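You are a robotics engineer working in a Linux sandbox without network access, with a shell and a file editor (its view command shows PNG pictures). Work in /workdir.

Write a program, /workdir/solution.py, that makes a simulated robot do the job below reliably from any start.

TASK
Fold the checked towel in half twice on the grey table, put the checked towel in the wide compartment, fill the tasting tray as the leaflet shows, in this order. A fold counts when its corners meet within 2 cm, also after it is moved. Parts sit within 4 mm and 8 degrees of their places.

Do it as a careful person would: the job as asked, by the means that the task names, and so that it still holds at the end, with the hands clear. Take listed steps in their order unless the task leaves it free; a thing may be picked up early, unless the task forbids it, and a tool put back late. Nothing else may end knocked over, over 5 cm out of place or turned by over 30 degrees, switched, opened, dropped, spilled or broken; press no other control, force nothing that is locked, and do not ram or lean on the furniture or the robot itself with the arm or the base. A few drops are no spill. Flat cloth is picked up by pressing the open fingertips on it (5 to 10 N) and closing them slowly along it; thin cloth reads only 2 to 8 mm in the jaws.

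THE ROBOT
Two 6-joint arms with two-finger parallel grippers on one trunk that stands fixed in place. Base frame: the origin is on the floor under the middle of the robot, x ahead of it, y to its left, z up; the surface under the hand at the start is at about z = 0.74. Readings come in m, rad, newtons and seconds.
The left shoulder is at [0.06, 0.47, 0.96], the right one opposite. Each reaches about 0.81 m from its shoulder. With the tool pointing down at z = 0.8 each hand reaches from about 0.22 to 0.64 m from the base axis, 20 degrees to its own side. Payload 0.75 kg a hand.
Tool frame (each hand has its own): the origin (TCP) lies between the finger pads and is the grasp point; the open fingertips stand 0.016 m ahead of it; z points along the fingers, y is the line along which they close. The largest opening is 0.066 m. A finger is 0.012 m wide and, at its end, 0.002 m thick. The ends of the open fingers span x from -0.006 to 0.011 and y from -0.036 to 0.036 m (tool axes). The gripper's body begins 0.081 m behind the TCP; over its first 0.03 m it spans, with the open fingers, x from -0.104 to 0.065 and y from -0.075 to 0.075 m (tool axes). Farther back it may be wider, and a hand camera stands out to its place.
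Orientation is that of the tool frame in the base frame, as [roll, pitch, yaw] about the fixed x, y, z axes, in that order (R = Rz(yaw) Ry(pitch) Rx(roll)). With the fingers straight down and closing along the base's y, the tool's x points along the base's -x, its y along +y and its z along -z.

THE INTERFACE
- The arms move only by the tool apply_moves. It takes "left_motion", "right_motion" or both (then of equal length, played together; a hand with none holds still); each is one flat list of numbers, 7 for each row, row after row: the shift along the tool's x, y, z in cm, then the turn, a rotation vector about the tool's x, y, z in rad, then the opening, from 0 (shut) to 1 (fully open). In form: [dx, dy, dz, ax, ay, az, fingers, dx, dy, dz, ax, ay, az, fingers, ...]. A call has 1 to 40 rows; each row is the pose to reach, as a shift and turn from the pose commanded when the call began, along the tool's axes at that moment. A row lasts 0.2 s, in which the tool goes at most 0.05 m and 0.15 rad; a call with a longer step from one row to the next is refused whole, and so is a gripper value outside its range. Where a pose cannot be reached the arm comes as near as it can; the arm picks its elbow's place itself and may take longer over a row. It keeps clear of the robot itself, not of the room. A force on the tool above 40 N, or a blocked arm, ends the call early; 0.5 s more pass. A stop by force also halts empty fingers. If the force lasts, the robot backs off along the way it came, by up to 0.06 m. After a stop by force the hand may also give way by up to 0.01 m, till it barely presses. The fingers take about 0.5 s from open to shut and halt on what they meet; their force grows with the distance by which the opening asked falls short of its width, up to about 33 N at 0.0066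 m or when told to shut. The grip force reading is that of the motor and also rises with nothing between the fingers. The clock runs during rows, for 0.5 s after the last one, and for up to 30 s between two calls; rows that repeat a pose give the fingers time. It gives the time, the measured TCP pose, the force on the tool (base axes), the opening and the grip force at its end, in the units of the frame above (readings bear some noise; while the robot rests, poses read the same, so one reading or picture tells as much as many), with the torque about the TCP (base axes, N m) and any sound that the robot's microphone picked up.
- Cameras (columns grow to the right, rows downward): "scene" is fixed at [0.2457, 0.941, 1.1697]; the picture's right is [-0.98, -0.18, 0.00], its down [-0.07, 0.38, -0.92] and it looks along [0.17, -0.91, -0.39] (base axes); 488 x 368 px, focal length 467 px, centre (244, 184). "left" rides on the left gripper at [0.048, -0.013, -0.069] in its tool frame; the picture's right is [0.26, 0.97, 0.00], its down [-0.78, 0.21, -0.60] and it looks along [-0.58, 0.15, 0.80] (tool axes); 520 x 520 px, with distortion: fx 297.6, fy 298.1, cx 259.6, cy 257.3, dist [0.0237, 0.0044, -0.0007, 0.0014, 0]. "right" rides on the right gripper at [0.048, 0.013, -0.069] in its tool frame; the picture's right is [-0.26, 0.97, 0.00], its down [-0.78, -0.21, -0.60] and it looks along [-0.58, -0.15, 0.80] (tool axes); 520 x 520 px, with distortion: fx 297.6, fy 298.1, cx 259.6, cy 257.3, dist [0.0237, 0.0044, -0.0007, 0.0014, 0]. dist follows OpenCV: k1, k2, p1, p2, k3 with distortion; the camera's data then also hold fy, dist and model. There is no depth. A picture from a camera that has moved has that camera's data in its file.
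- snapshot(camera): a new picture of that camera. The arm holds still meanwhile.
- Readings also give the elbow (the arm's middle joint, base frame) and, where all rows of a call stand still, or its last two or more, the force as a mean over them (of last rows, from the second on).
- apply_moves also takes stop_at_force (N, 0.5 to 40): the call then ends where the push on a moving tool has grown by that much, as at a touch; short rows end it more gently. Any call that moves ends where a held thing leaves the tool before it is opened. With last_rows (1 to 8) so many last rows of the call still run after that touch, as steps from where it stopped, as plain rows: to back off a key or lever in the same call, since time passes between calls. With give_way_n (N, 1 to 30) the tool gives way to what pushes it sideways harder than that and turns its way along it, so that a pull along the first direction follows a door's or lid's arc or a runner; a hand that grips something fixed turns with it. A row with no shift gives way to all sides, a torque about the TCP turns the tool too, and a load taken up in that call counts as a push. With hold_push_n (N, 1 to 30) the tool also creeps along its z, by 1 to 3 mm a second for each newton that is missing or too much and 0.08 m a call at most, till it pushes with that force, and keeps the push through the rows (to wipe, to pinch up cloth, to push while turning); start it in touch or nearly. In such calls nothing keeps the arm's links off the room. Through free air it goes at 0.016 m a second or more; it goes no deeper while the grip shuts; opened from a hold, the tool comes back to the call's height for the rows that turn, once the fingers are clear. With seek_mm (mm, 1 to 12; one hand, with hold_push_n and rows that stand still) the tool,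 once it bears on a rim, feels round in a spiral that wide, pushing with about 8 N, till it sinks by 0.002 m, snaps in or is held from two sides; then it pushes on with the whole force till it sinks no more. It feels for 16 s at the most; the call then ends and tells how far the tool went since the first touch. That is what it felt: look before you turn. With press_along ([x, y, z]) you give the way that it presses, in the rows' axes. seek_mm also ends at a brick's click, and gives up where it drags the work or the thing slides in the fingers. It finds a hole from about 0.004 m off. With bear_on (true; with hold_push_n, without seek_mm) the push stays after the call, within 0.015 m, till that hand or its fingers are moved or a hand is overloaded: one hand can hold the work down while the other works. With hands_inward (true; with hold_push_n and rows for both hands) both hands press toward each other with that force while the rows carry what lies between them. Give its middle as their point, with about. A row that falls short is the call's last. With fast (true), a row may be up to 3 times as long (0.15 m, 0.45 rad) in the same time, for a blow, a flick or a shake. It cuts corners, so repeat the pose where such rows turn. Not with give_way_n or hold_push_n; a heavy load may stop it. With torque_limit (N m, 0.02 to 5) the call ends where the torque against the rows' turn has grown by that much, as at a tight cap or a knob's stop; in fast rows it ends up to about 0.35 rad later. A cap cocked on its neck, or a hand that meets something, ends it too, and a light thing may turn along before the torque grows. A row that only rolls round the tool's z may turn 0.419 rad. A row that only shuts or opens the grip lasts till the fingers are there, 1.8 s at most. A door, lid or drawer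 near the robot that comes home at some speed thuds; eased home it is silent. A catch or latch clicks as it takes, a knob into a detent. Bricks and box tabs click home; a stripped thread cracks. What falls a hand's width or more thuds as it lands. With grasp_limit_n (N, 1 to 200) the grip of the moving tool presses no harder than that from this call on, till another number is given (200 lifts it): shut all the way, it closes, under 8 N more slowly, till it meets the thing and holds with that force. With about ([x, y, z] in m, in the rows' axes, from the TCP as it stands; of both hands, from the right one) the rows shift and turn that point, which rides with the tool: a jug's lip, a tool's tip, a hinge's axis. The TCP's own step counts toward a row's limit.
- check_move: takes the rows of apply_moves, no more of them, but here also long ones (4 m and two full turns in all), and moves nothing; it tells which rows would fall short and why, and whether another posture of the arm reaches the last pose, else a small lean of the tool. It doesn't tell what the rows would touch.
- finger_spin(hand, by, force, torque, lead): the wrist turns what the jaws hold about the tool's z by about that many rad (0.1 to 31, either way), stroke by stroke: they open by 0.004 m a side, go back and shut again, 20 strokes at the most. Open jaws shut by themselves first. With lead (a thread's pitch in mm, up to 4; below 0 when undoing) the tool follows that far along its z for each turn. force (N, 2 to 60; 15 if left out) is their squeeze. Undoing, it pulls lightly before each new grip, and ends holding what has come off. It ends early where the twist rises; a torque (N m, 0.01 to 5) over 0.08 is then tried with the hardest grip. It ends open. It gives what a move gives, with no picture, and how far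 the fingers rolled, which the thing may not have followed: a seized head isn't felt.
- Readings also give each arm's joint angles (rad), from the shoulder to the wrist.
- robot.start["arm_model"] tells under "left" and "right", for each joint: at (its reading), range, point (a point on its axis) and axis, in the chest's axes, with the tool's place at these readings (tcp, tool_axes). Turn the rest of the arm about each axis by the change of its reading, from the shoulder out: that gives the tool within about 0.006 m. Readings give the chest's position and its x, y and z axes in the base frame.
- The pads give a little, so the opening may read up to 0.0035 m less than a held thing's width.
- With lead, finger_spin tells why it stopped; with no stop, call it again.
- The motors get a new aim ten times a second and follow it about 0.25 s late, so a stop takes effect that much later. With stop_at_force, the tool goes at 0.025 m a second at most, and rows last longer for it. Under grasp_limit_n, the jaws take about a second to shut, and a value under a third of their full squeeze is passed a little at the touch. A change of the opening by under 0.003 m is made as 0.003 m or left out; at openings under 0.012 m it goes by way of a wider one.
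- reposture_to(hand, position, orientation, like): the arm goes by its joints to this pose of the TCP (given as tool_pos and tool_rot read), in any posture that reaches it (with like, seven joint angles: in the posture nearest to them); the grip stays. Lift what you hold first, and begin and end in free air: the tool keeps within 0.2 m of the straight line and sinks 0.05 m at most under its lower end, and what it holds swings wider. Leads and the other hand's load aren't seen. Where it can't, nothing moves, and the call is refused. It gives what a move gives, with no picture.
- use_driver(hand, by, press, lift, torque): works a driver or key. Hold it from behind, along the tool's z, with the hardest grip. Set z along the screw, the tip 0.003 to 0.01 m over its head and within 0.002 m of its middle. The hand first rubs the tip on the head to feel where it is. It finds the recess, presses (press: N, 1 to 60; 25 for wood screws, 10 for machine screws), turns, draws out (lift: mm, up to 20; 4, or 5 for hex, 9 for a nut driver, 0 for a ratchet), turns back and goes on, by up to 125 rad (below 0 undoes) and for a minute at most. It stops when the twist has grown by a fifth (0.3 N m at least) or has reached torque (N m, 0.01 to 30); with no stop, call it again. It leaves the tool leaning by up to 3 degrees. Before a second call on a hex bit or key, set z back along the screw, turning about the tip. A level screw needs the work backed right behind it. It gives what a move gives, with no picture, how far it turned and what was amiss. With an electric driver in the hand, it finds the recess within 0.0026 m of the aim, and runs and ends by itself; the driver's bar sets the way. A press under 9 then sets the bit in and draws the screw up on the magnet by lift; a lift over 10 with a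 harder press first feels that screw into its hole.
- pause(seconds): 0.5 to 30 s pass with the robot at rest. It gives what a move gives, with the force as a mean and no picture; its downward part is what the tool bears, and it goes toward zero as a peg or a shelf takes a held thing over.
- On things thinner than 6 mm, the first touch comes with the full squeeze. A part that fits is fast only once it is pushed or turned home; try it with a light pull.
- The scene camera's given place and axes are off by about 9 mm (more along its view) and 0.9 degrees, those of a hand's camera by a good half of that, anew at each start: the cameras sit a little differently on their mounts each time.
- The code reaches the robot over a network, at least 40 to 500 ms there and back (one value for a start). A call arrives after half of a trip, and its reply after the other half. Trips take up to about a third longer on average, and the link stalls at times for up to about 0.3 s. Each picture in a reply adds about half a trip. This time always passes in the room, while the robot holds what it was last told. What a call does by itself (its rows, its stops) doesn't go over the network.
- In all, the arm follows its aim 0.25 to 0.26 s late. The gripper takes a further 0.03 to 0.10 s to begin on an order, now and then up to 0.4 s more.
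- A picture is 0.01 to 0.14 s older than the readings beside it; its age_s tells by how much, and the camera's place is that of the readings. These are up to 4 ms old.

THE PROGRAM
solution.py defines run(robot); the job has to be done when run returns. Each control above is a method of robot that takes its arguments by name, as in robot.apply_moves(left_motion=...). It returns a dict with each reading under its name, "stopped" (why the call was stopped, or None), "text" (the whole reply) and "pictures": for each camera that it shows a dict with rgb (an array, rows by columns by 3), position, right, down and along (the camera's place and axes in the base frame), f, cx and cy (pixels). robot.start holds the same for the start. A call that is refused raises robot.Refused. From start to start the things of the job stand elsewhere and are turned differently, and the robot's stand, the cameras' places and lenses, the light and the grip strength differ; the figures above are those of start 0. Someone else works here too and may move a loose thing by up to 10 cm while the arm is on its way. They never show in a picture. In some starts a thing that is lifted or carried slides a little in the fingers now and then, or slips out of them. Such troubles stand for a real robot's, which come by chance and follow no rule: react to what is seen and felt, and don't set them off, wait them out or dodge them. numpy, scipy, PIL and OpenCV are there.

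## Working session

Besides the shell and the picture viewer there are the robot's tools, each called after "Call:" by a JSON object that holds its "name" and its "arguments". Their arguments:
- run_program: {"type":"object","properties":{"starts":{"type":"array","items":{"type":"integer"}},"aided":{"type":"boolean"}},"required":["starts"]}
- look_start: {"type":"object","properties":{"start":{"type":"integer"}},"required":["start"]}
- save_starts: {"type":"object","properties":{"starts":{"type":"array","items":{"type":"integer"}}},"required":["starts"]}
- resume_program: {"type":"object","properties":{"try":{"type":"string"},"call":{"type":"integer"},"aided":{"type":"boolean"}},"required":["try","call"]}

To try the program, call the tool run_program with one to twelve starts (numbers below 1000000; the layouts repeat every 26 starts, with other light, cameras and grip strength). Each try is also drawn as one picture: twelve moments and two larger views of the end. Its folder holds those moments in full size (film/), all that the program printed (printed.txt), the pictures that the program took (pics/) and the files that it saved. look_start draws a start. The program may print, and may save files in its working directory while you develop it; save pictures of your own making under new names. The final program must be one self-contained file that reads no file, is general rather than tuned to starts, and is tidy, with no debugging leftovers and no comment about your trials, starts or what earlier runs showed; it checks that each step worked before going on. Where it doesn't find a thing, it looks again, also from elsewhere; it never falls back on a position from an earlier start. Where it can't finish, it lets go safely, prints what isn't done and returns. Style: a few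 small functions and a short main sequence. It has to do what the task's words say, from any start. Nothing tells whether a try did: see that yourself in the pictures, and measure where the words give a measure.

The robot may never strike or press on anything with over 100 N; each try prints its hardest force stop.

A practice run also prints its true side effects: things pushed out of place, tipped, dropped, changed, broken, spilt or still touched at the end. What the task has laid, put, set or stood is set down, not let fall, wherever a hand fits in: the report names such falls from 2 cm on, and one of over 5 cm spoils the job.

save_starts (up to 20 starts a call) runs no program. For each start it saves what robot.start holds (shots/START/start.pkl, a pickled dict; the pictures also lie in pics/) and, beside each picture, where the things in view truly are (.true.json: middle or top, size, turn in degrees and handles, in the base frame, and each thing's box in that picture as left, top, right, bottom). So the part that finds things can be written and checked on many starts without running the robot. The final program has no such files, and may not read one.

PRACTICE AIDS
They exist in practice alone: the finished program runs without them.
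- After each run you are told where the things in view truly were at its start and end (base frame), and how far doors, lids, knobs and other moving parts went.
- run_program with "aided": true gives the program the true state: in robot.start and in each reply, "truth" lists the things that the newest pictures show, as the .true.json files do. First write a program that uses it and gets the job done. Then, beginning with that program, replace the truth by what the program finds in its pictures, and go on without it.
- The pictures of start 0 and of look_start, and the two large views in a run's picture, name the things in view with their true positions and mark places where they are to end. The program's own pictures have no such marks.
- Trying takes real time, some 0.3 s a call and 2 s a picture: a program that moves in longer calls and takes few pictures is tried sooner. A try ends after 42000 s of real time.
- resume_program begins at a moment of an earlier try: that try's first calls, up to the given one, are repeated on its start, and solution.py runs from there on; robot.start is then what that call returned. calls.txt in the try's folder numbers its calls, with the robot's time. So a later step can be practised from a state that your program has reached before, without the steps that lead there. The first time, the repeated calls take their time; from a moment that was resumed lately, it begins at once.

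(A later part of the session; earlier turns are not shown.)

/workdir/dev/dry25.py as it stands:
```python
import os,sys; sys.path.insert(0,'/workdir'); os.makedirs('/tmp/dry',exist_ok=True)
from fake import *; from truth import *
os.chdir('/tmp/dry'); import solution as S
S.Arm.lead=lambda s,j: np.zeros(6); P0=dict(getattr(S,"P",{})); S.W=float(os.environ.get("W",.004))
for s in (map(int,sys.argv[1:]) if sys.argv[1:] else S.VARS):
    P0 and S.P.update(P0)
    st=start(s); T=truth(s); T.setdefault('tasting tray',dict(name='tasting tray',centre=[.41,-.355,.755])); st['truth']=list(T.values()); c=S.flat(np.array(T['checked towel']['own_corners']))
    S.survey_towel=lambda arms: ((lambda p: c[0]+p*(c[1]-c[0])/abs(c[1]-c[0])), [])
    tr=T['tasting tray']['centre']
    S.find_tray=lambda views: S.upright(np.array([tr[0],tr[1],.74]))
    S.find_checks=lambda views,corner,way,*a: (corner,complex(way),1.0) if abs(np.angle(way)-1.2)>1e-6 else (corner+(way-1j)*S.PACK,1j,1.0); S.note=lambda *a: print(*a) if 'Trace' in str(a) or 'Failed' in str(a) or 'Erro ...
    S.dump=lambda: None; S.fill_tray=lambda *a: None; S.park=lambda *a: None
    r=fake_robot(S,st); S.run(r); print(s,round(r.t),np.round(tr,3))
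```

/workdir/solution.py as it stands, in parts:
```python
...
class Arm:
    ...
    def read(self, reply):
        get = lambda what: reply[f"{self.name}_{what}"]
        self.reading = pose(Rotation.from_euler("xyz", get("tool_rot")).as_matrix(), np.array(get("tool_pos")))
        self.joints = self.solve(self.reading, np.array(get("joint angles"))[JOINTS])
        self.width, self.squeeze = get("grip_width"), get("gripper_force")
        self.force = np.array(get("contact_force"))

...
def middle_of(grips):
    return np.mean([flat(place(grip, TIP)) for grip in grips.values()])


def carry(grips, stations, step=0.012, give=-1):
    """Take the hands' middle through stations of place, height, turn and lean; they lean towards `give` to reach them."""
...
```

```bash
cd /workdir/dev && python3 mkfinal.py && wc /workdir/solution.py && sed -n 1,400p /workdir/solution.py
```

```text
1700 lines; longest 136
 1699 10784 83733 /workdir/solution.py
"""Fold the checked towel twice, put it in the tray's wide compartment, and fill the tasting tray as its leaflet shows.

The arms are first calibrated on the towel's pattern. Both hands make the first fold; the right hand makes the second
one, and draws the towel into the tray. The left hand then fetches pot, dipper, lid and jars, and the right one seats them.
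"""

import cv2
import numpy as np
from scipy import ndimage
from scipy.spatial.transform import Rotation

TABLE = 0.740
JAWS = 0.066                              # largest opening
TIP = np.array([0.0036, 0.0, 0.0159])     # middle of the fingertips, in the tool frame
UP = np.array([0.0, 0.0, 1.0])
JOINTS = [0, 1, 3, 4, 5, 6]               # the readings that belong to real joints
SLACK = np.array([0.04, 0.37, 0.36, 0.15, 0.15, 0.12])     # degrees by which friction holds a joint behind its command
SAG = np.array([0, 0.33, 0.39, 0, 0.05, 0])                # and by which its weight takes it off besides


class Failed(Exception):
    """A step did not work out."""


# ---------------------------------------------------------------- geometry

def norm(v):
    return np.linalg.norm(v, axis=-1)


def unit(v):
    return v / np.maximum(norm(v), 1e-12)[..., None]


def turn(vector):
    return cv2.Rodrigues(np.asarray(vector, float))[0]


def angle_of(rot):
    return Rotation.from_matrix(rot).as_rotvec()


def at(xy, z):
    return np.array([xy[0], xy[1], z])


def pose(rot, origin, point=(0, 0, 0)):
    """The 4x4 pose with this orientation whose own `point` lies at `origin`."""
    matrix = np.eye(4)
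    matrix[:3, :3] = rot
    matrix[:3, 3] = origin - rot @ np.asarray(point, float)
    return matrix


def place(frame, points):
    return np.asarray(points, float) @ frame[:3, :3].T + frame[:3, 3]


def shifted(frame, by):
    return pose(frame[:3, :3], frame[:3, 3] + by)


def upright(foot, heading=0.0):
    return pose(turn(np.radians(heading) * UP), foot)


def nudge(six):
    return pose(turn(six[:3]), six[3:])


def aim(tilt=0.0, heading=0.0, spin=0.0):
    """Fingers down, leaning `tilt` degrees towards `heading`, then spun about their own axis."""
    lean = Rotation.from_euler("ZY", [heading, -tilt], degrees=True).as_matrix()
    return lean @ np.diag([-1.0, 1.0, -1.0]) @ turn(np.radians(spin) * UP)


def between(start, end, count):
    spin = angle_of(start[:3, :3].T @ end[:3, :3])
    return [pose(start[:3, :3] @ turn(spin * t), start[:3, 3] * (1 - t) + end[:3, 3] * t)
            for t in np.arange(1, count + 1) / count]


def distance(one, other):
    """How far two poses are apart, with a turn counted at the end of a 10 cm lever."""
    return max(norm(one[:3, 3] - other[:3, 3]), 0.1 * norm(angle_of(one[:3, :3].T @ other[:3, :3])))


def flat(points):
    """x and y as complex numbers."""
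    return points[..., 0] + 1j * points[..., 1]


def at_height(places, z):
    return np.stack([np.real(places), np.imag(places), np.full(np.shape(places), z)], -1)


def best_fit(residuals, count, rounds):
    """Robust least squares, with residuals in units of their noise and the numbers in units of their spread."""
    numbers = np.zeros(count)
    for k in range(rounds):
        now = residuals(numbers)
        slopes = np.array([residuals(numbers + step) - now for step in 1e-4 * np.eye(count)]).T * 1e4
        weights = 1 / (1 + (now / max(2.0, 30 * 0.4 ** k)) ** 2)
        numbers -= np.linalg.solve(slopes.T @ (slopes * weights[:, None]) + np.eye(count),
                                   slopes.T @ (now * weights) + numbers)
    return numbers, residuals(numbers)


def rows_needed(start, end, step, swing=0.12):
    spin = norm(angle_of(start[:3, :3].T @ end[:3, :3]))
    return int(max(norm(end[:3, 3] - start[:3, 3]) / step, spin / min(swing, 6 * step))) + 1


# ---------------------------------------------------------------- arms

class Arm:
    """One arm. Poses given to it and taken from it are true ones, corrected by its calibration."""

    def __init__(self, robot, name, both):
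        self.robot, self.name, self.both = robot, name, both
        self.side = 1 if name == "left" else -1
        model, chest = robot.start["arm_model"][name], np.array(robot.start["chest position"])
        self.zero, self.limits = np.array(model["at"])[JOINTS], np.array(model["range"])[JOINTS]
        self.points = np.array(model["point"])[JOINTS] + chest
        self.axes = unit(np.array(model["axis"])[JOINTS])
        self.home = pose(turn(angle_of(np.array(model["tool_axes"]).T)), model["tcp"] + chest)
        self.offsets = np.zeros(6)        # true minus read joint angles
        self.read(robot.start)
        self.mount = np.linalg.inv(self.reading) @ camera_pose(robot.start["pictures"][name])
        self.remount = np.eye(4)          # true camera in the frame of the stated one
        self.grey = 0j                    # the tint that grey has in its camera
        self.opening = 1.0
        self.load = self.grip = None      # the part that it holds, and that part's pose in the tool frame
        self.heading = np.zeros(6)        # the way each joint last went
        self.command, self.goal = self.joints + self.lead(self.joints), self.tool

    def read(self, reply):
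        get = lambda what: reply[f"{self.name}_{what}"]
        self.reading = pose(Rotation.from_euler("xyz", get("tool_rot")).as_matrix(), np.array(get("tool_pos")))
        self.joints = self.solve(self.reading, np.array(get("joint angles"))[JOINTS])
        self.width, self.squeeze = get("grip_width"), get("gripper_force")
        self.force = np.array(get("contact_force"))

    def sync(self):
        """Take the place where the arm stands as the one that is commanded."""
        self.command, self.goal = self.joints.copy(), self.tool

    def forward(self, joints):
        """Tool pose and Jacobian at these joint angles."""
        frame, axes, points = np.eye(4), [], []
        for axis, point, change in zip(self.axes, self.points, joints - self.zero):
            axes.append(frame[:3, :3] @ axis)
            points.append(place(frame, point))
            frame = frame @ pose(turn(axis * change), point, point)
        frame = frame @ self.home
        return frame, np.vstack([np.cross(axes, frame[:3, 3] - points).T, np.transpose(axes)])

    def solve(self, goal, joints):
        """Joint angles nearest to `joints` that give the pose, or come closest to it."""
        for _ in range(25):
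            frame, jacobian = self.forward(joints)
            error = np.r_[goal[:3, 3] - frame[:3, 3], angle_of(goal[:3, :3] @ frame[:3, :3].T)]
            if norm(error) < 2e-5:
                break
            step = np.linalg.solve(jacobian.T @ jacobian + 1e-5 * np.eye(6), jacobian.T @ error)
            joints = joints + step * min(1.0, 0.4 / max(abs(step).max(), 1e-9))
        return joints

    def posture(self, goal, near=np.zeros(6)):
        """True joint angles for the pose, with the wrist little twisted and like `near`; None if out of reach."""
        wrist = place(goal, [0, 0, -0.2]) - self.points[1]
        if norm(wrist) > 0.601:
            return None
        joints = self.solve(goal, np.array([np.arctan2(wrist[1], wrist[0]) * self.axes[0, 2], 0.5, 1.2, 0, 1.2, 0]))
        if distance(self.forward(joints)[0], goal) > 1e-3:
            return None
        both = (np.array([joints, joints * [1, 1, 1, 1, -1, 1] + [0, 0, 0, np.pi, 0, np.pi]]) + np.pi) % (2 * np.pi) - np.pi
        within = [j for j in both if np.all(abs(j - self.offsets - self.limits.mean(1)) < np.ptp(self.limits, axis=1) / 2 - 0.012)]
        return min(within, key=lambda j: abs(j - near)[3:5].sum() + abs(j[3]) / 2, default=None)

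    def reaches(self, goal, bend=0.0):
        """Whether the pose lies within reach, with the wrist bent by so many degrees at least."""
        joints = self.posture(goal)
        return joints is not None and abs(joints[3]) < 2.3 and abs(np.degrees(joints[4])) >= bend

    def nearest(self, goal):
        """The pose, drawn in towards the shoulder as far as it takes to reach it."""
        inward = unit(at(self.points[1] - goal[:3, 3], 0))
        for by in np.arange(0, 0.3, 0.01):
            if self.reaches(shifted(goal, by * inward)):
                return shifted(goal, by * inward)
        raise Failed(f"the {self.name} arm cannot reach a pose")

    def correction(self, joints, offsets):
        """What turns a pose read at these joint angles into the true one."""
        return self.forward(joints + offsets)[0] @ np.linalg.inv(self.forward(joints)[0])

    @property
    def tool(self):
        return self.forward(self.joints + self.offsets)[0]

    @property
    def tip(self):
        return place(self.tool, TIP)

    def line(self, *goals, step=0.04):
        """Poses from the last goal along straight lines through these."""
        path = [self.goal]
        for goal in goals:
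            path += between(path[-1], goal, rows_needed(path[-1], goal, step))
        return path[1:]

    def swing(self, *goals, step=0.035):
        """Joint angles from the present ones evenly through those of these poses, which spares the wrist a flip."""
        path = [self.solve(self.goal, self.joints + self.offsets)]
        for goal in goals:
            end = self.posture(goal, path[-1])
            if end is None:
                raise Failed(f"the {self.name} arm cannot reach a pose")
            count = max(rows_needed(self.forward(path[-1])[0], goal, step), int(abs(end - path[-1]).max() / 0.2))
            path += list(np.linspace(path[-1], end, count + 1)[1:])
        return path[1:]

    def lead(self, joints):
        """How far the command has to lie from these joint angles; the shoulder lags more the farther it reaches."""
        shoulder, elbow = abs(self.forward(joints)[1][2, 1:3])
        burden = (5 * shoulder - 4 * elbow) * np.eye(6)[1]
        return np.radians((SLACK + 0.33 * burden) * self.heading - SAG - 0.66 * burden)

    def commands(self, path):
        """Joint commands for a path of poses or joint angles."""
        joints, out = self.joints + self.offsets, []
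        for goal in path:
            wanted = goal if goal.ndim == 1 else self.solve(goal, joints)
            if goal.ndim == 2 and distance(self.forward(wanted)[0], goal) > 0.002:
                raise Failed(f"the {self.name} arm cannot reach a pose")
            moving = abs(wanted - joints) > 0.0012
            self.heading = np.where(moving, np.sign(wanted - joints), self.heading)
            out.append(wanted - self.offsets + self.lead(wanted))
            joints = wanted
        return np.clip(out, self.limits[:, 0] + 0.002, self.limits[:, 1] - 0.002)

    def rows(self, commands, openings):
        back = np.linalg.inv(self.forward(self.command)[0])
        return as_rows([back @ self.forward(joints)[0] for joints in commands], openings)

    def look(self):
        return View(self.robot.snapshot(camera=self.name)["pictures"][self.name], self)


def both_arms(robot):
    arms = []
    arms += [Arm(robot, name, arms) for name in ("left", "right")]
    return arms


def as_rows(frames, openings):
    return [round(float(v), 5) for frame, opening in zip(frames, np.clip(openings, 0, 1))
            for v in (*100 * frame[:3, 3], *angle_of(frame[:3, :3]), opening)]


def evened(tables):
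    """The arms' tables of joint commands and openings, with rows put in wherever a step is too long."""
    frames = [[arm.forward(row[:6])[0] for row in table] for arm, table in tables.items()]
    parts = np.max([[rows_needed(one, other, 0.043, 0.13) for one, other in zip(f, f[1:])] for f in frames], 0)
    if parts.max() == 1:
        return {arm: table[1:] for arm, table in tables.items()}
    times = np.concatenate([[0]] + [k + np.arange(1, count + 1) / count for k, count in enumerate(parts)])
    return evened({arm: np.transpose([np.interp(times, range(len(table)), column) for column in table.T])
                   for arm, table in tables.items()})


def send(rows, **options):
    """Play each arm's rows, and take up the readings."""
    arms = next(iter(rows)).both
    try:
        reply = arms[0].robot.apply_moves(**{f"{arm.name}_motion": numbers for arm, numbers in rows.items()}, **options)
    except arms[0].robot.Refused as refusal:
        raise Failed(str(refusal))
    for arm in arms:
        arm.read(reply)
    return {"stopped": reply["stopped"] or ("the robot is in its own way" if "robot's body" in reply["text"] else None)}


def play(paths, openings=None, free=True, **options):
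    """Move one or both arms along their paths; `openings` gives an arm's opening at the end, or for each row.

    `free` tells that the arms end in free air, where what they lag can be put down to friction alone.
    """
    count, tables = max(len(path) for path in paths.values()), {}
    for arm, path in paths.items():
        wanted = (openings or {}).get(arm, arm.opening)
        grips = np.linspace(arm.opening, wanted, count + 1)[1:] if np.isscalar(wanted) else np.array(wanted)
        commands = arm.commands(path + path[-1:] * (count - len(path)))
        tables[arm] = np.vstack([np.r_[arm.command, arm.opening], np.c_[commands, np.clip(grips, 0, 1)]])
    tables = evened(tables)
    for first in range(0, len(tables[arm]), 40):
        parts = {arm: table[first:first + 40] for arm, table in tables.items()}
        reply = send({arm: arm.rows(part[:, :6], part[:, 6]) for arm, part in parts.items()}, **options)
        for arm, part in parts.items():
            arm.goal, arm.command, arm.opening = paths[arm][-1], part[-1, :6], float(part[-1, 6])
        if reply["stopped"]:
            for arm in paths:
                arm.sync()
            return reply
    for arm in paths if free else ():
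        arm.command = arm.joints + arm.lead(arm.joints)
    return reply


def move(goals, openings=None, step=0.04, within=None, **options):
    """Take the arms to their poses together along straight lines, and correct until they are `within` so much."""
    count = max(rows_needed(arm.goal, goal, step) for arm, goal in goals.items())
    reply = play({arm: between(arm.goal, goal, count) + [goal] for arm, goal in goals.items()}, openings, **options)
    for _ in range(4 if within else 0):
        astray = {arm: [goal] * 2 for arm, goal in goals.items() if distance(arm.tool, goal) > within}
        if reply["stopped"] or not astray:
            break
        reply = play(astray)
    return reply


def rub(openings, paths=None, **options):
    """Rows for arms that bear on something: an opening for each row, and poses that keep the present push."""
    rows = {}
    for arm, grips in openings.items():
        path = (paths or {}).get(arm, [arm.goal])
        frames = [np.linalg.inv(arm.goal) @ path[min(k, len(path) - 1)] for k in range(len(grips))]
        rows[arm] = as_rows(frames, grips)
        arm.command = arm.solve(arm.forward(arm.command)[0] @ frames[-1], arm.command)
        arm.goal, arm.opening = arm.goal @ frames[-1], float(np.clip(grips[-1], 0, 1))
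    reply = send(rows, **options)
    for arm in openings if reply["stopped"] else ():
        arm.sync()
    return reply


# ---------------------------------------------------------------- pictures

def camera_pose(picture):
    axes = np.array([picture["right"], picture["down"], picture["along"]], float).T
    return pose(turn(angle_of(axes)), np.array(picture["position"], float))


class View:
    """A picture of a hand's camera, with the true pose of the camera and the tool."""

    def __init__(self, picture, arm):
        self.rgb, self.arm = picture["rgb"], arm
        self.lens = np.array([[picture["f"], 0, picture["cx"]], [0, picture["fy"], picture["cy"]], [0, 0, 1.0]])
        self.distortion = np.array(picture["dist"], float)
        self.joints, self.reading, self.width = arm.joints, arm.reading, arm.width
        self.logs = cv2.GaussianBlur(np.log(self.rgb.astype(np.float32) + 25), (0, 0), 0.8)
        self.update()

    def update(self, offsets=None):
        """Work out the true poses from the arm's calibration."""
        arm = self.arm
        self.tool = arm.correction(self.joints, arm.offsets if offsets is None else offsets) @ self.reading
        self.camera = self.tool @ arm.mount @ arm.remount

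    def project(self, points, camera=None):
        camera = self.camera if camera is None else camera
        local = (np.asarray(points, float) - camera[:3, 3]) @ camera[:3, :3]
        x, y = (np.clip(local[..., k] / np.maximum(local[..., 2], 1e-3), -3, 3) for k in (0, 1))
        k1, k2, p1, p2, _ = self.distortion
        r2 = x * x + y * y
        radial = 1 + k1 * r2 + k2 * r2 * r2
        bent = np.stack([x * radial + 2 * p1 * x * y + p2 * (r2 + 2 * x * x),
                         y * radial + p1 * (r2 + 2 * y * y) + 2 * p2 * x * y], -1)
        return bent * np.diag(self.lens)[:2] + self.lens[:2, 2]

    def rays(self, pixels):
        flat = cv2.undistortPoints(np.asarray(pixels, float).reshape(-1, 1, 2), self.lens, self.distortion)
        return np.c_[flat[:, 0], np.ones(len(flat))] @ self.camera[:3, :3].T

    def ground(self, pixels, z):
        """Where these pixels lie if they are at height z."""
        rays, eye = self.rays(pixels), self.camera[:3, 3]
        return eye + rays * ((z - eye[2]) / np.minimum(rays[:, 2], -1e-3))[:, None]

    def clear(self, margin=8):
        """Mask of the pixels that the hand's own fingers leave free."""
        mask = np.zeros(self.rgb.shape[:2], np.uint8)
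        for side in (-1, 1):
            shape = FINGER_HULL * [1, side, 1] + [0, side * self.width / 2, 0]
            shape = (shape[:, None] + (shape[None] - shape[:, None]) * np.linspace(0, 1, 5)[:, None, None, None])
            outline = self.project(place(self.tool, shape.reshape(-1, 3)))
            cv2.fillConvexPoly(mask, cv2.convexHull(outline.astype(np.int32)), 1)
        mask[[0, -1]] = mask[:, [0, -1]] = 1
        return cv2.dilate(mask, cv2.getStructuringElement(cv2.MORPH_ELLIPSE, (2 * margin + 1,) * 2)) == 0

    def plan(self, grid, image):
        """`image` as it appears at the 3-D points of `grid`."""
        pixels = self.project(grid).astype(np.float32)
        pixels[(grid - self.camera[:3, 3]) @ self.camera[:3, 2] < 0.02] = -9
        return cv2.remap(image, pixels[..., 0], pixels[..., 1], cv2.INTER_LINEAR)

    def edges(self, pixels, normals, span):
        """For each pixel, how far along its normal the strongest edge nearby lies, and its strength."""
```

```bash
cd /workdir/dev && cat parts/p5b_cloth.py parts/p5c_fold.py; awk 'length>128{print FILENAME": "FNR": "length}' parts/p*.py
```

```text
# ---------------------------------------------------------------- handling cloth

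# Places on the table are complex numbers x + iy here, and so are directions.
CLOSING = np.linspace(1, 0, 15)           # a pinch shuts in these steps


def over(spot, height):
    return at_height(spot, TABLE + height)


def degrees(way):
    return float(np.angle(way, deg=True))


def leaned(lean):
    """The turn that leans an upright hand by abs(lean) degrees in the direction of `lean`."""
    return turn(np.radians(np.cross(UP, at_height(complex(lean), 0))))


def top_pinch(spot, heading, opening):
    """Poses and openings that pinch up the top layer at a spot."""
    return [pose(aim(0, heading), over(spot, 0.001), TIP)] * len(CLOSING), opening * CLOSING


def edge_pinch(edge, out, overlap, heights):
    """Poses and openings that take all layers at an edge which faces `out`.

    The outer finger slides along the table. The inner one pins the cloth `overlap` inside the edge; it stands at the
    first of the two `heights` until the cloth has buckled, and then eases up to the second.
    """
    path = []
    for width in CLOSING * JAWS:
        high = np.interp(width, [0.033, overlap], heights[::-1])
        roll = np.arcsin(min(high / max(width, 1e-6), np.sin(np.radians(15))))
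        outer = edge + out * (width * np.cos(roll) - overlap)
        rot = leaned(out * np.degrees(roll)) @ aim(0, degrees(out * 1j))
        path.append(pose(rot, over(outer, 0.0005), TIP + [0, np.sign(rot[:, 1] @ at_height(out, 0)) * width / 2, 0]))
    return path, CLOSING


def braced(arm, goal):
    """The pose leaned outwards by as much as the wrist gives when the fingers press on the table."""
    tips = place(goal, TIP)
    return pose(leaned(0.92 * np.exp(1j * np.angle(flat(tips - arm.points[1])))) @ goal[:3, :3], tips, TIP)


def press(arms, rows, force, paths=None, **options):
    down = [round(float(v), 3) for v in -arms[0].goal[2, :3]]
    rub({arm: [arm.opening] * rows for arm in arms}, paths, hold_push_n=force, press_along=down, **options)


def pinch(plans, force):
    """Press the open fingertips on the cloth and shut them along it. Gives the poses in which the hands hold it."""
    paths = {arm: [braced(arm, goal) for goal in path] for arm, (path, _) in plans.items()}
    move({arm: shifted(path[0], 0.022 * UP) for arm, path in paths.items()},
         {arm: openings[0] for arm, (_, openings) in plans.items()}, within=0.002)
    move({arm: path[0] for arm, path in paths.items()}, step=0.005, free=False)
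    press(list(plans), 6, force)
    trace("pressed", *[arm.tip - place(path[0], TIP) for arm, path in paths.items()])
    if rub({arm: np.r_[openings[1:], 0, 0] for arm, (_, openings) in plans.items()},
           {arm: path[1:] for arm, path in paths.items()})["stopped"]:
        rub({arm: np.r_[np.linspace(arm.width / JAWS, 0, 4)[1:], 0, 0, 0] for arm in plans})
    trace("pinch", *[arm.tip - place(path[-1], TIP) for arm, path in paths.items()], [arm.width for arm in plans])
    return {arm: path[-1] for arm, (path, _) in plans.items()}


def as_held(grips):
    """The grips, moved to where the fingertips have got to; heights then count from the table as it was felt."""
    return {arm: shifted(grip, arm.tip - place(grip, TIP)) for arm, grip in grips.items()}


def holds_cloth(arms):
    return all(arm.width > 0.001 for arm in arms)


def middle_of(grips):
    return np.mean([flat(place(grip, TIP)) for grip in grips.values()])


def carry(grips, stations, step=0.012, give=-1):
    """Take the hands' middle through stations of place, height, turn and lean; they lean towards `give` to reach them."""
    paths = {arm: [arm.goal] for arm in grips}
    for spot, height, yaw, lean in stations:
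        for more in range(0, 45, 2):
            frame = pose(leaned(lean + more * give) @ turn(np.radians(yaw) * UP), over(spot, height), over(middle_of(grips), 0))
            if all(arm.reaches(frame @ grip) for arm, grip in grips.items()):
                break
        count = max(rows_needed(paths[arm][-1], frame @ grip, step) for arm, grip in grips.items())
        for arm, grip in grips.items():
            paths[arm] += between(paths[arm][-1], frame @ grip, count)
    if play({arm: path[1:] + path[-1:] for arm, path in paths.items()})["stopped"] or not holds_cloth(grips):
        raise Failed("the towel is not in the fingers")


def release(arms, opening):
    rub({arm: np.linspace(0, opening, 4)[1:] for arm in arms})
    move({arm: shifted(arm.goal, 0.05 * UP) for arm in arms}, step=0.015)


def hands_off(arms):
    """Open the hands that are down at the table, and draw them up."""
    low = [arm for arm in arms if arm.tip[2] < TABLE + 0.07]
    if low:
        move({arm: shifted(arm.tool, (TABLE + 0.011 - arm.tip[2]) * UP) for arm in low}, step=0.008)
        release(low, 0.45)


def slide(arm, path):
    """Press the open fingertips on the cloth and slide it along over the table."""
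    move({arm: shifted(path[0], 0.04 * UP)}, {arm: 1})
    move({arm: path[0]}, step=0.006, free=False)
    press([arm], 4, 8)
    press([arm], len(path) - 1, 8, {arm: path[1:]})
    move({arm: shifted(arm.tool, 0.04 * UP)}, step=0.015)


def shed(arm, way):
    """Let go while moving on, so that the rear finger strokes the held hem flat."""
    start, lean = place(arm.goal, TIP), np.degrees(np.arcsin(-arm.goal[:3, 2] @ at_height(way, 0)))
    path, shares = [], np.linspace(0, 1, 11)[1:]
    openings = 0.45 * np.minimum(1, 2 * shares)
    for t, opening in zip(shares, openings):
        for more in range(0, 40, 2):
            goal = pose(leaned(way * ((lean + 5) * (1 - t) ** 2 - 5 - more)) @ aim(0, degrees(way) - 90),
                        start + at_height(0.05 * t * way, -min(0.012 * t, 0.002)), TIP - [0, opening * JAWS / 2, 0])
            if arm.reaches(shifted(goal, at_height(0.005 * way, 0.01))):
                break
        path.append(goal)
    play({arm: path}, {arm: openings})
    move({arm: shifted(arm.goal, at_height(-0.004 * way, 0.035))}, step=0.02)


def gaze(arm, target, far, tilt, heading):
    """A pose from which the hand's camera looks at the target."""
    rot = aim(tilt, heading)
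    return arm.nearest(pose(rot, target - far * rot @ [-np.sin(0.3), 0, np.cos(0.3)], arm.mount[:3, 3]))


# ---------------------------------------------------------------- folding the towel

HALF = 0.147              # width of the towel when it is folded once
PACK = -0.072 - 0.097j    # middle of the twice folded towel, from its corners
INSET = 0.084             # how far from the hems the strip's end is taken
HANGING = np.array([[1, 0, 0], [0, 0, -1], [0, 1, 0.0]])      # the plane in which the lifted strip hangs


def retried(step, arms, *arguments):
    """Do a step that finds and takes the towel; let go and start it afresh if it fails."""
    for spare in (2, 1, 0):
        try:
            return step(arms, *arguments, spare)
        except Failed:
            trace("AGAIN", why())
            if not spare:
                raise
            hands_off(arms)


def take_middle_line(arms, spare):
    """Find the towel and the tray, and lift the towel a little by both ends of its middle line."""
    sheet, views = survey_towel(arms)
    tray = find_tray([view for view in views if view.arm.side < 0])
    trace("calib", arms, sheet)
    spots = sheet(TOWEL / 2 - 0.002 + np.array([0.175j, -0.177j]))
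    yaw = degrees((spots[0] - spots[1]) / 1j)
    plans = {arm: top_pinch(spot, yaw - 90 * arm.side, 0.72) for arm, spot in zip(arms, spots)}
    move({arm: arm.nearest(shifted(path[0], 0.07 * UP)) for arm, (path, _) in plans.items()}, dict.fromkeys(arms, 0.72))
    grips = pinch(plans, 7)
    if spare and max(arm.width for arm in arms) > 0.008:
        raise Failed("the fingers have taken a pleat of the towel")
    carry(grips, [(middle_of(grips), 0.05, 0, 0)])
    return grips, yaw, tray


def fold_once(grips, yaw, tray):
    """Lay the hanging towel down with the fold towards the robot. Gives the middle of the fold."""
    fold = tray.real - 0.135 + 1j * max(0, tray.imag + 0.391)
    carry(grips, [(fold + ahead, height, -yaw, 0) for ahead, height in ((0.225, 0.165), (0.195, 0.12), (0.11, 0.05), (0.012, 0.01))])
    release(grips, 0.35)
    trace("fold1")
    return fold


def pull_flat(arm, fold):
    """Draw the once folded towel to the left, which lets the creases run out of its right end."""
    slide(arm, [pose(aim(0, -90), over(fold + HALF / 2 + 1j * y, 0.004), TIP) for y in np.linspace(0.1, 0.155, 9)])


def find_end(arms, fold):
    """The top corner at the right end of the once folded towel, and the way from its fold to its hems."""
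    move({arm: arm.nearest(pose(aim(-10, -30 * arm.side), over(fold + 0.05 + 0.15j * arm.side, 0.16)))
          for arm in arms}, dict.fromkeys(arms, 1))
    views = [arm.look() for arm in arms]
    corner, way, share = find_checks(views, fold + HALF - 0.2j, 1, (0, -0.145 + 0.4j), -0.043 + 0.007j, 0.746, 0.08)
    if share < 0.5:
        raise Failed("the towel does not lie flat after the first fold")
    corner, way, share = find_checks(views, corner, way, (0, -0.145 + 0.15j), -0.043 + 0.007j, 0.746, 0.014, 5)
    trace("see", 1, corner, way, share)
    return corner, way


def take_end(arms, fold, meeting, spare):
    """Pinch both layers of the once folded towel at its right end, while the left hand watches the `meeting` place."""
    left, right = arms
    if spare < 2:
        trace("probe")
        pull_flat(left, fold)
        trace("laid")
    corner, way = find_end(arms, fold + 0.04j * (2 - spare))
    end = corner - INSET * way
    plan = edge_pinch(end, -1j * way, 0.047, (0.0022, 0.003))
    move({right: shifted(plan[0][0], 0.04 * UP), left: gaze(left, over(end.real + 0.015 + meeting - 0.07j, 0.035), 0.28, 35, -80)})
    grips = as_held(pinch({right: plan}, 10))
    if right.width < (0.0035 if spare else 0.001):
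        raise Failed("the fingers missed a layer of the towel")
    return grips, -degrees(way)


def fold_again(arms, grips, yaw, meeting):
    """Take the strip's right end over to its left end. Gives the place of the corners, and the way from fold to hems."""
    (left, right), start = arms, middle_of(grips)
    line = start.real + meeting
    carry(grips, [(start + 0.01j, 0.06, yaw, 0), (start - 0.02j, 0.19, yaw, 0), (line - 0.26j, 0.19, yaw, 0),
                  (line - 0.2j, 0.17, yaw, 15j)], 0.02)
    view = left.look()
    trace("top")
    corner, way, share = find_checks([view], line + INSET, 1, (0, -0.145 - 0.13j), -0.043 - 0.043j, 0.746, 0.04)
    trace("see", 2, corner, way, share)
    held, slant, share = find_checks([view], INSET + 0.04j, 1, (0.04 - INSET - 0.045j, -0.04 - INSET - 0.1j), -0.043 - 0.007j,
                                     0, 0.024, 6, pose(HANGING, right.tip))
    trace("hang", np.array([held.real, held.imag]), degrees(slant), float(share))
    held = held - INSET * (slant - 1) if share > 0.6 else INSET + 0.033j
    flap = 0.055 if 0.026 < held.imag < 0.041 else (held.imag - 0.004) % CHECK + 0.025
    move({left: shifted(left.goal, np.array([0, 0.07, 0.02]))})
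    goal, yaw = corner + (0.008 - held.real - flap * 1j) * way, yaw + degrees(way)
    carry(grips, [(goal - 0.085j * way, 0.095, yaw, 20j), (goal - 0.026j * way, 0.04, yaw, 20j)], give=-1j)
    carry(grips, [(goal, 0.0125, yaw, 20j)], give=-1j)
    left.look()  # DEV
    trace("down", right.tip - over(goal, .014))
    shed(right, 1j * way)
    return corner, way


def find_pack(arm, corner, way, z=0.751, turns=18):
    """The top corner of the twice folded towel and the way from its first fold to its hems, near these; and how flat it is."""
    views = []
    for aside in (-0.01 - 0.015j, -0.035 + 0.035j):
        move({arm: arm.nearest(pose(aim(-12, 0), over(corner + way * PACK + aside, 0.16)))}, {arm: 1})
        views.append(arm.look())
    corner, way, share = find_checks(views, corner, way, (0, -0.145 - 0.18j), -0.007 - 0.007j, z, 0.07, turns)
    trace("see", 0, corner, way, share)
    if share < 0.1:
        raise Failed("the folded towel is not where it was laid")
    return corner, way


def turn_pack(arm, corner, way, goal):
    """Press on the folded towel and slide it round, until its first fold faces the tray."""
    start, by = corner + way * PACK, 90 - degrees(way)
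    on = lambda tilt, t: pose(aim(tilt, by * t), over(start + (goal - start) * t + 0.02j * np.sin(np.pi * t), 0.007), TIP)
    tilt = next((tilt for tilt in range(0, 39, 3)
                 if all(arm.reaches(shifted(on(tilt, t), np.array([0, 0.01, 0.033]))) for t in (0, 0.5, 1))), 39)
    slide(arm, [on(tilt, t) for t in np.linspace(0, 1, 17)])


def take_pack(arms, middle, spare):
    """Take all four layers of the folded towel in the middle of its first fold, and lift that a little."""
    arm = arms[1]
    corner, way = find_pack(arm, middle - np.exp(1.2j) * PACK, np.exp(1.2j), turns=44)
    trace("twisted")
    if spare and abs(degrees(way) - 90) > 15:
        turn_pack(arm, corner, way, middle)
        raise Failed("the towel has slipped while it was turned")
    plan = edge_pinch(corner + way * (-HALF + 1j * PACK.imag), -way, 0.052, (0.0027, 0.0035))
    move({arm: arm.nearest(shifted(plan[0][0], 0.05 * UP))}, {arm: 1})
    grips = as_held(pinch({arm: plan}, 10))
    carry(grips, [(middle_of(grips) + 0.012 * way, 0.035, 0, 0)], 0.015)
    arm.look()  # DEV
    trace("lift", [arm.width])
    if spare and arm.width < 0.0025:
        carry(grips, [(middle_of(grips) - 0.01 * way, height, 0, 0) for height in (0.02, 0.01)], 0.015)
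        raise Failed("the fingers missed a layer of the towel")
    return grips, 90 - degrees(way)


def stow(arm, grips, yaw, middle):
    """Draw the folded towel by its first fold into the wide compartment, whose middle is given."""
    carry(grips, [(middle_of(grips) - 0.02j, 0.07, 0, 0), (middle + 0.15j, 0.07, 0.7 * yaw, 0), (middle + 0.05j, 0.078, yaw, 0)], 0.015)
    trace("over")
    carry(grips, [(middle, 0.06, yaw, 0), (middle - 0.04j, 0.03, yaw, 0), (middle - 0.04j, 0.016, yaw, 0)], 0.015)
    trace("in")
    release([arm], 0.45)
    corner, way = find_pack(arm, middle - 1j * PACK, 1j, 0.759)
    trace("end")
    if abs(corner + way * PACK - middle) > 0.04:
        raise Failed("the towel does not lie within the wide compartment")


def put_away_towel(arms):
    """Fold the towel twice and put it in the tray. Gives the tray's pose."""
    left, right = arms
    grips, yaw, tray = retried(take_middle_line, arms)
    middle = flat(tray[:3, 3])
    fold, meeting = fold_once(grips, yaw, middle), 1j * max(middle.imag + 0.37, 0)
    corner, way = find_pack(right, *fold_again(arms, *retried(take_end, arms, fold, meeting), meeting))
    trace("fold2")
    move({left: gaze(left, over(middle + 0.25j, 0.02), 0.36, 45, -80)})
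    turn_pack(right, corner, way, middle + 0.288j)
    stow(right, *retried(take_pack, arms, middle + 0.288j), middle - 0.041j)
    return tray
parts/p1_arm.py: 172: 131
parts/p5c_fold.py: 42: 133
parts/p5c_fold.py: 76: 131
parts/p5c_fold.py: 152: 136
parts/p7_tray.py: 50: 132
```

```bash
cd /workdir/dev && diff final_039.py ../solution.py; (timeout 280 python3 dry25.py 0 6 | tail -20) ; (LOST=.1 timeout 280 python3 dry31.py 0 4 | tail -20)
```

```text
782c782
< def edge_pinch(edge, out, heights, overlap=0.047):
---
> def edge_pinch(edge, out, overlap, heights):
880c880
<                         start + at_height(0.05 * t * way, -min(0.012 * t, 0.004)), TIP - [0, opening * JAWS / 2, 0])
---
>                         start + at_height(0.05 * t * way, -min(0.012 * t, 0.002)), TIP - [0, opening * JAWS / 2, 0])
899,900d898
< AT_END = 0.0022, 0.003    # heights of the pinning finger on two layers
< AT_FOLD = 0.0027, 0.0035  # and on four
915c913
< def take_middle_line(arms, _):
---
> def take_middle_line(arms, spare):
923a922,923
>     if spare and max(arm.width for arm in arms) > 0.008:
>         raise Failed("the fingers have taken a pleat of the towel")
960c960
<     plan = edge_pinch(end, -1j * way, AT_END)
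---
>     plan = edge_pinch(end, -1j * way, 0.047, (0.0022, 0.003))
979c979
<     flap = 0.0555 if 0.026 < held.imag < 0.041 else (held.imag - 0.004) % CHECK + 0.025
---
>     flap = 0.055 if 0.026 < held.imag < 0.041 else (held.imag - 0.004) % CHECK + 0.025
981c981
<     goal, yaw = corner + (0.0095 - held.real - flap * 1j) * way, yaw + degrees(way)
---
>     goal, yaw = corner + (0.008 - held.real - flap * 1j) * way, yaw + degrees(way)
1016c1016
<     plan = edge_pinch(corner + way * (-HALF + 1j * PACK.imag), -way, AT_FOLD)
---
>     plan = edge_pinch(corner + way * (-HALF + 1j * PACK.imag), -way, 0.052, (0.0027, 0.0035))
1028,1029c1028,1029
<     carry(grips, [(middle_of(grips) - 0.02j, 0.085, 0, 0), (middle + 0.05j, 0.085, yaw, 0)], 0.015)
<     carry(grips, [(middle - 0.002j, 0.06, yaw, 0), (middle - 0.042j, 0.03, yaw, 0), (middle - 0.042j, 0.016, yaw, 0)], 0.015)
---
>     carry(grips, [(middle_of(grips) - 0.02j, 0.07, 0, 0), (middle + 0.15j, 0.07, 0.7 * yaw, 0), (middle + 0.05j, 0.078, yaw, 0)], 0.015)
>     carry(grips, [(middle, 0.06, yaw, 0), (middle - 0.04j, 0.03, yaw, 0), (middle - 0.04j, 0.016, yaw, 0)], 0.015)
0 103 [ 0.41  -0.355  0.755]
6 102 [ 0.51  -0.355  0.755]
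0 425 12
4 329 9
```

```bash
cd /workdir/dev && python3 - <<'E'
f='parts/p5c_fold.py'
s=open(f).read()
a="""    carry(grips, [(middle_of(grips) - 0.02j, 0.07, 0, 0), (middle + 0.15j, 0.07, 0.7 * yaw, 0), (middle + 0.05j, 0.078, yaw, 0)], 0.015)
"""
b="""    carry(grips, [(middle_of(grips) - 0.02j, 0.07, 0, 0), (middle + 0.15j, 0.07, 0.7 * yaw, 0),
                  (middle + 0.05j, 0.078, yaw, 0)], 0.015)
"""
assert a in s
s=s.replace(a,b)
a="""    carry(grips, [(fold + ahead, height, -yaw, 0) for ahead, height in ((0.225, 0.165), (0.195, 0.12), (0.11, 0.05), (0.012, 0.01))])
"""
b="""    carry(grips, [(fold + ahead, height, -yaw, 0)
                  for ahead, height in ((0.225, 0.165), (0.195, 0.12), (0.11, 0.05), (0.012, 0.01))])
"""
assert a in s
s=s.replace(a,b)
open(f,'w').write(s)
E
python3 mkfinal.py && cp ../solution.py final_044.py && (timeout 280 python3 dry25.py 0 6 | tail -3); sed -n '/^def run/,$p' ../solution.py
```

```text
1702 lines; longest 132
0 103 [ 0.41  -0.355  0.755]
6 102 [ 0.51  -0.355  0.755]
def run(robot):
    arms, scene = both_arms(robot), None
    try:
        scene = Scene(put_away_towel(arms))
        fill_tray(arms, scene)
        park(arms[1], scene.things)
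    except Failed as trouble:
        give_up(arms, scene)
        undone = ["towel"] * (not scene) + [part.name for part in LEAFLET if not scene or part not in scene.seated]
        print(f"Stopped, as {trouble}. Not in the tray: {', '.join(undone) or 'nothing'}.")
```

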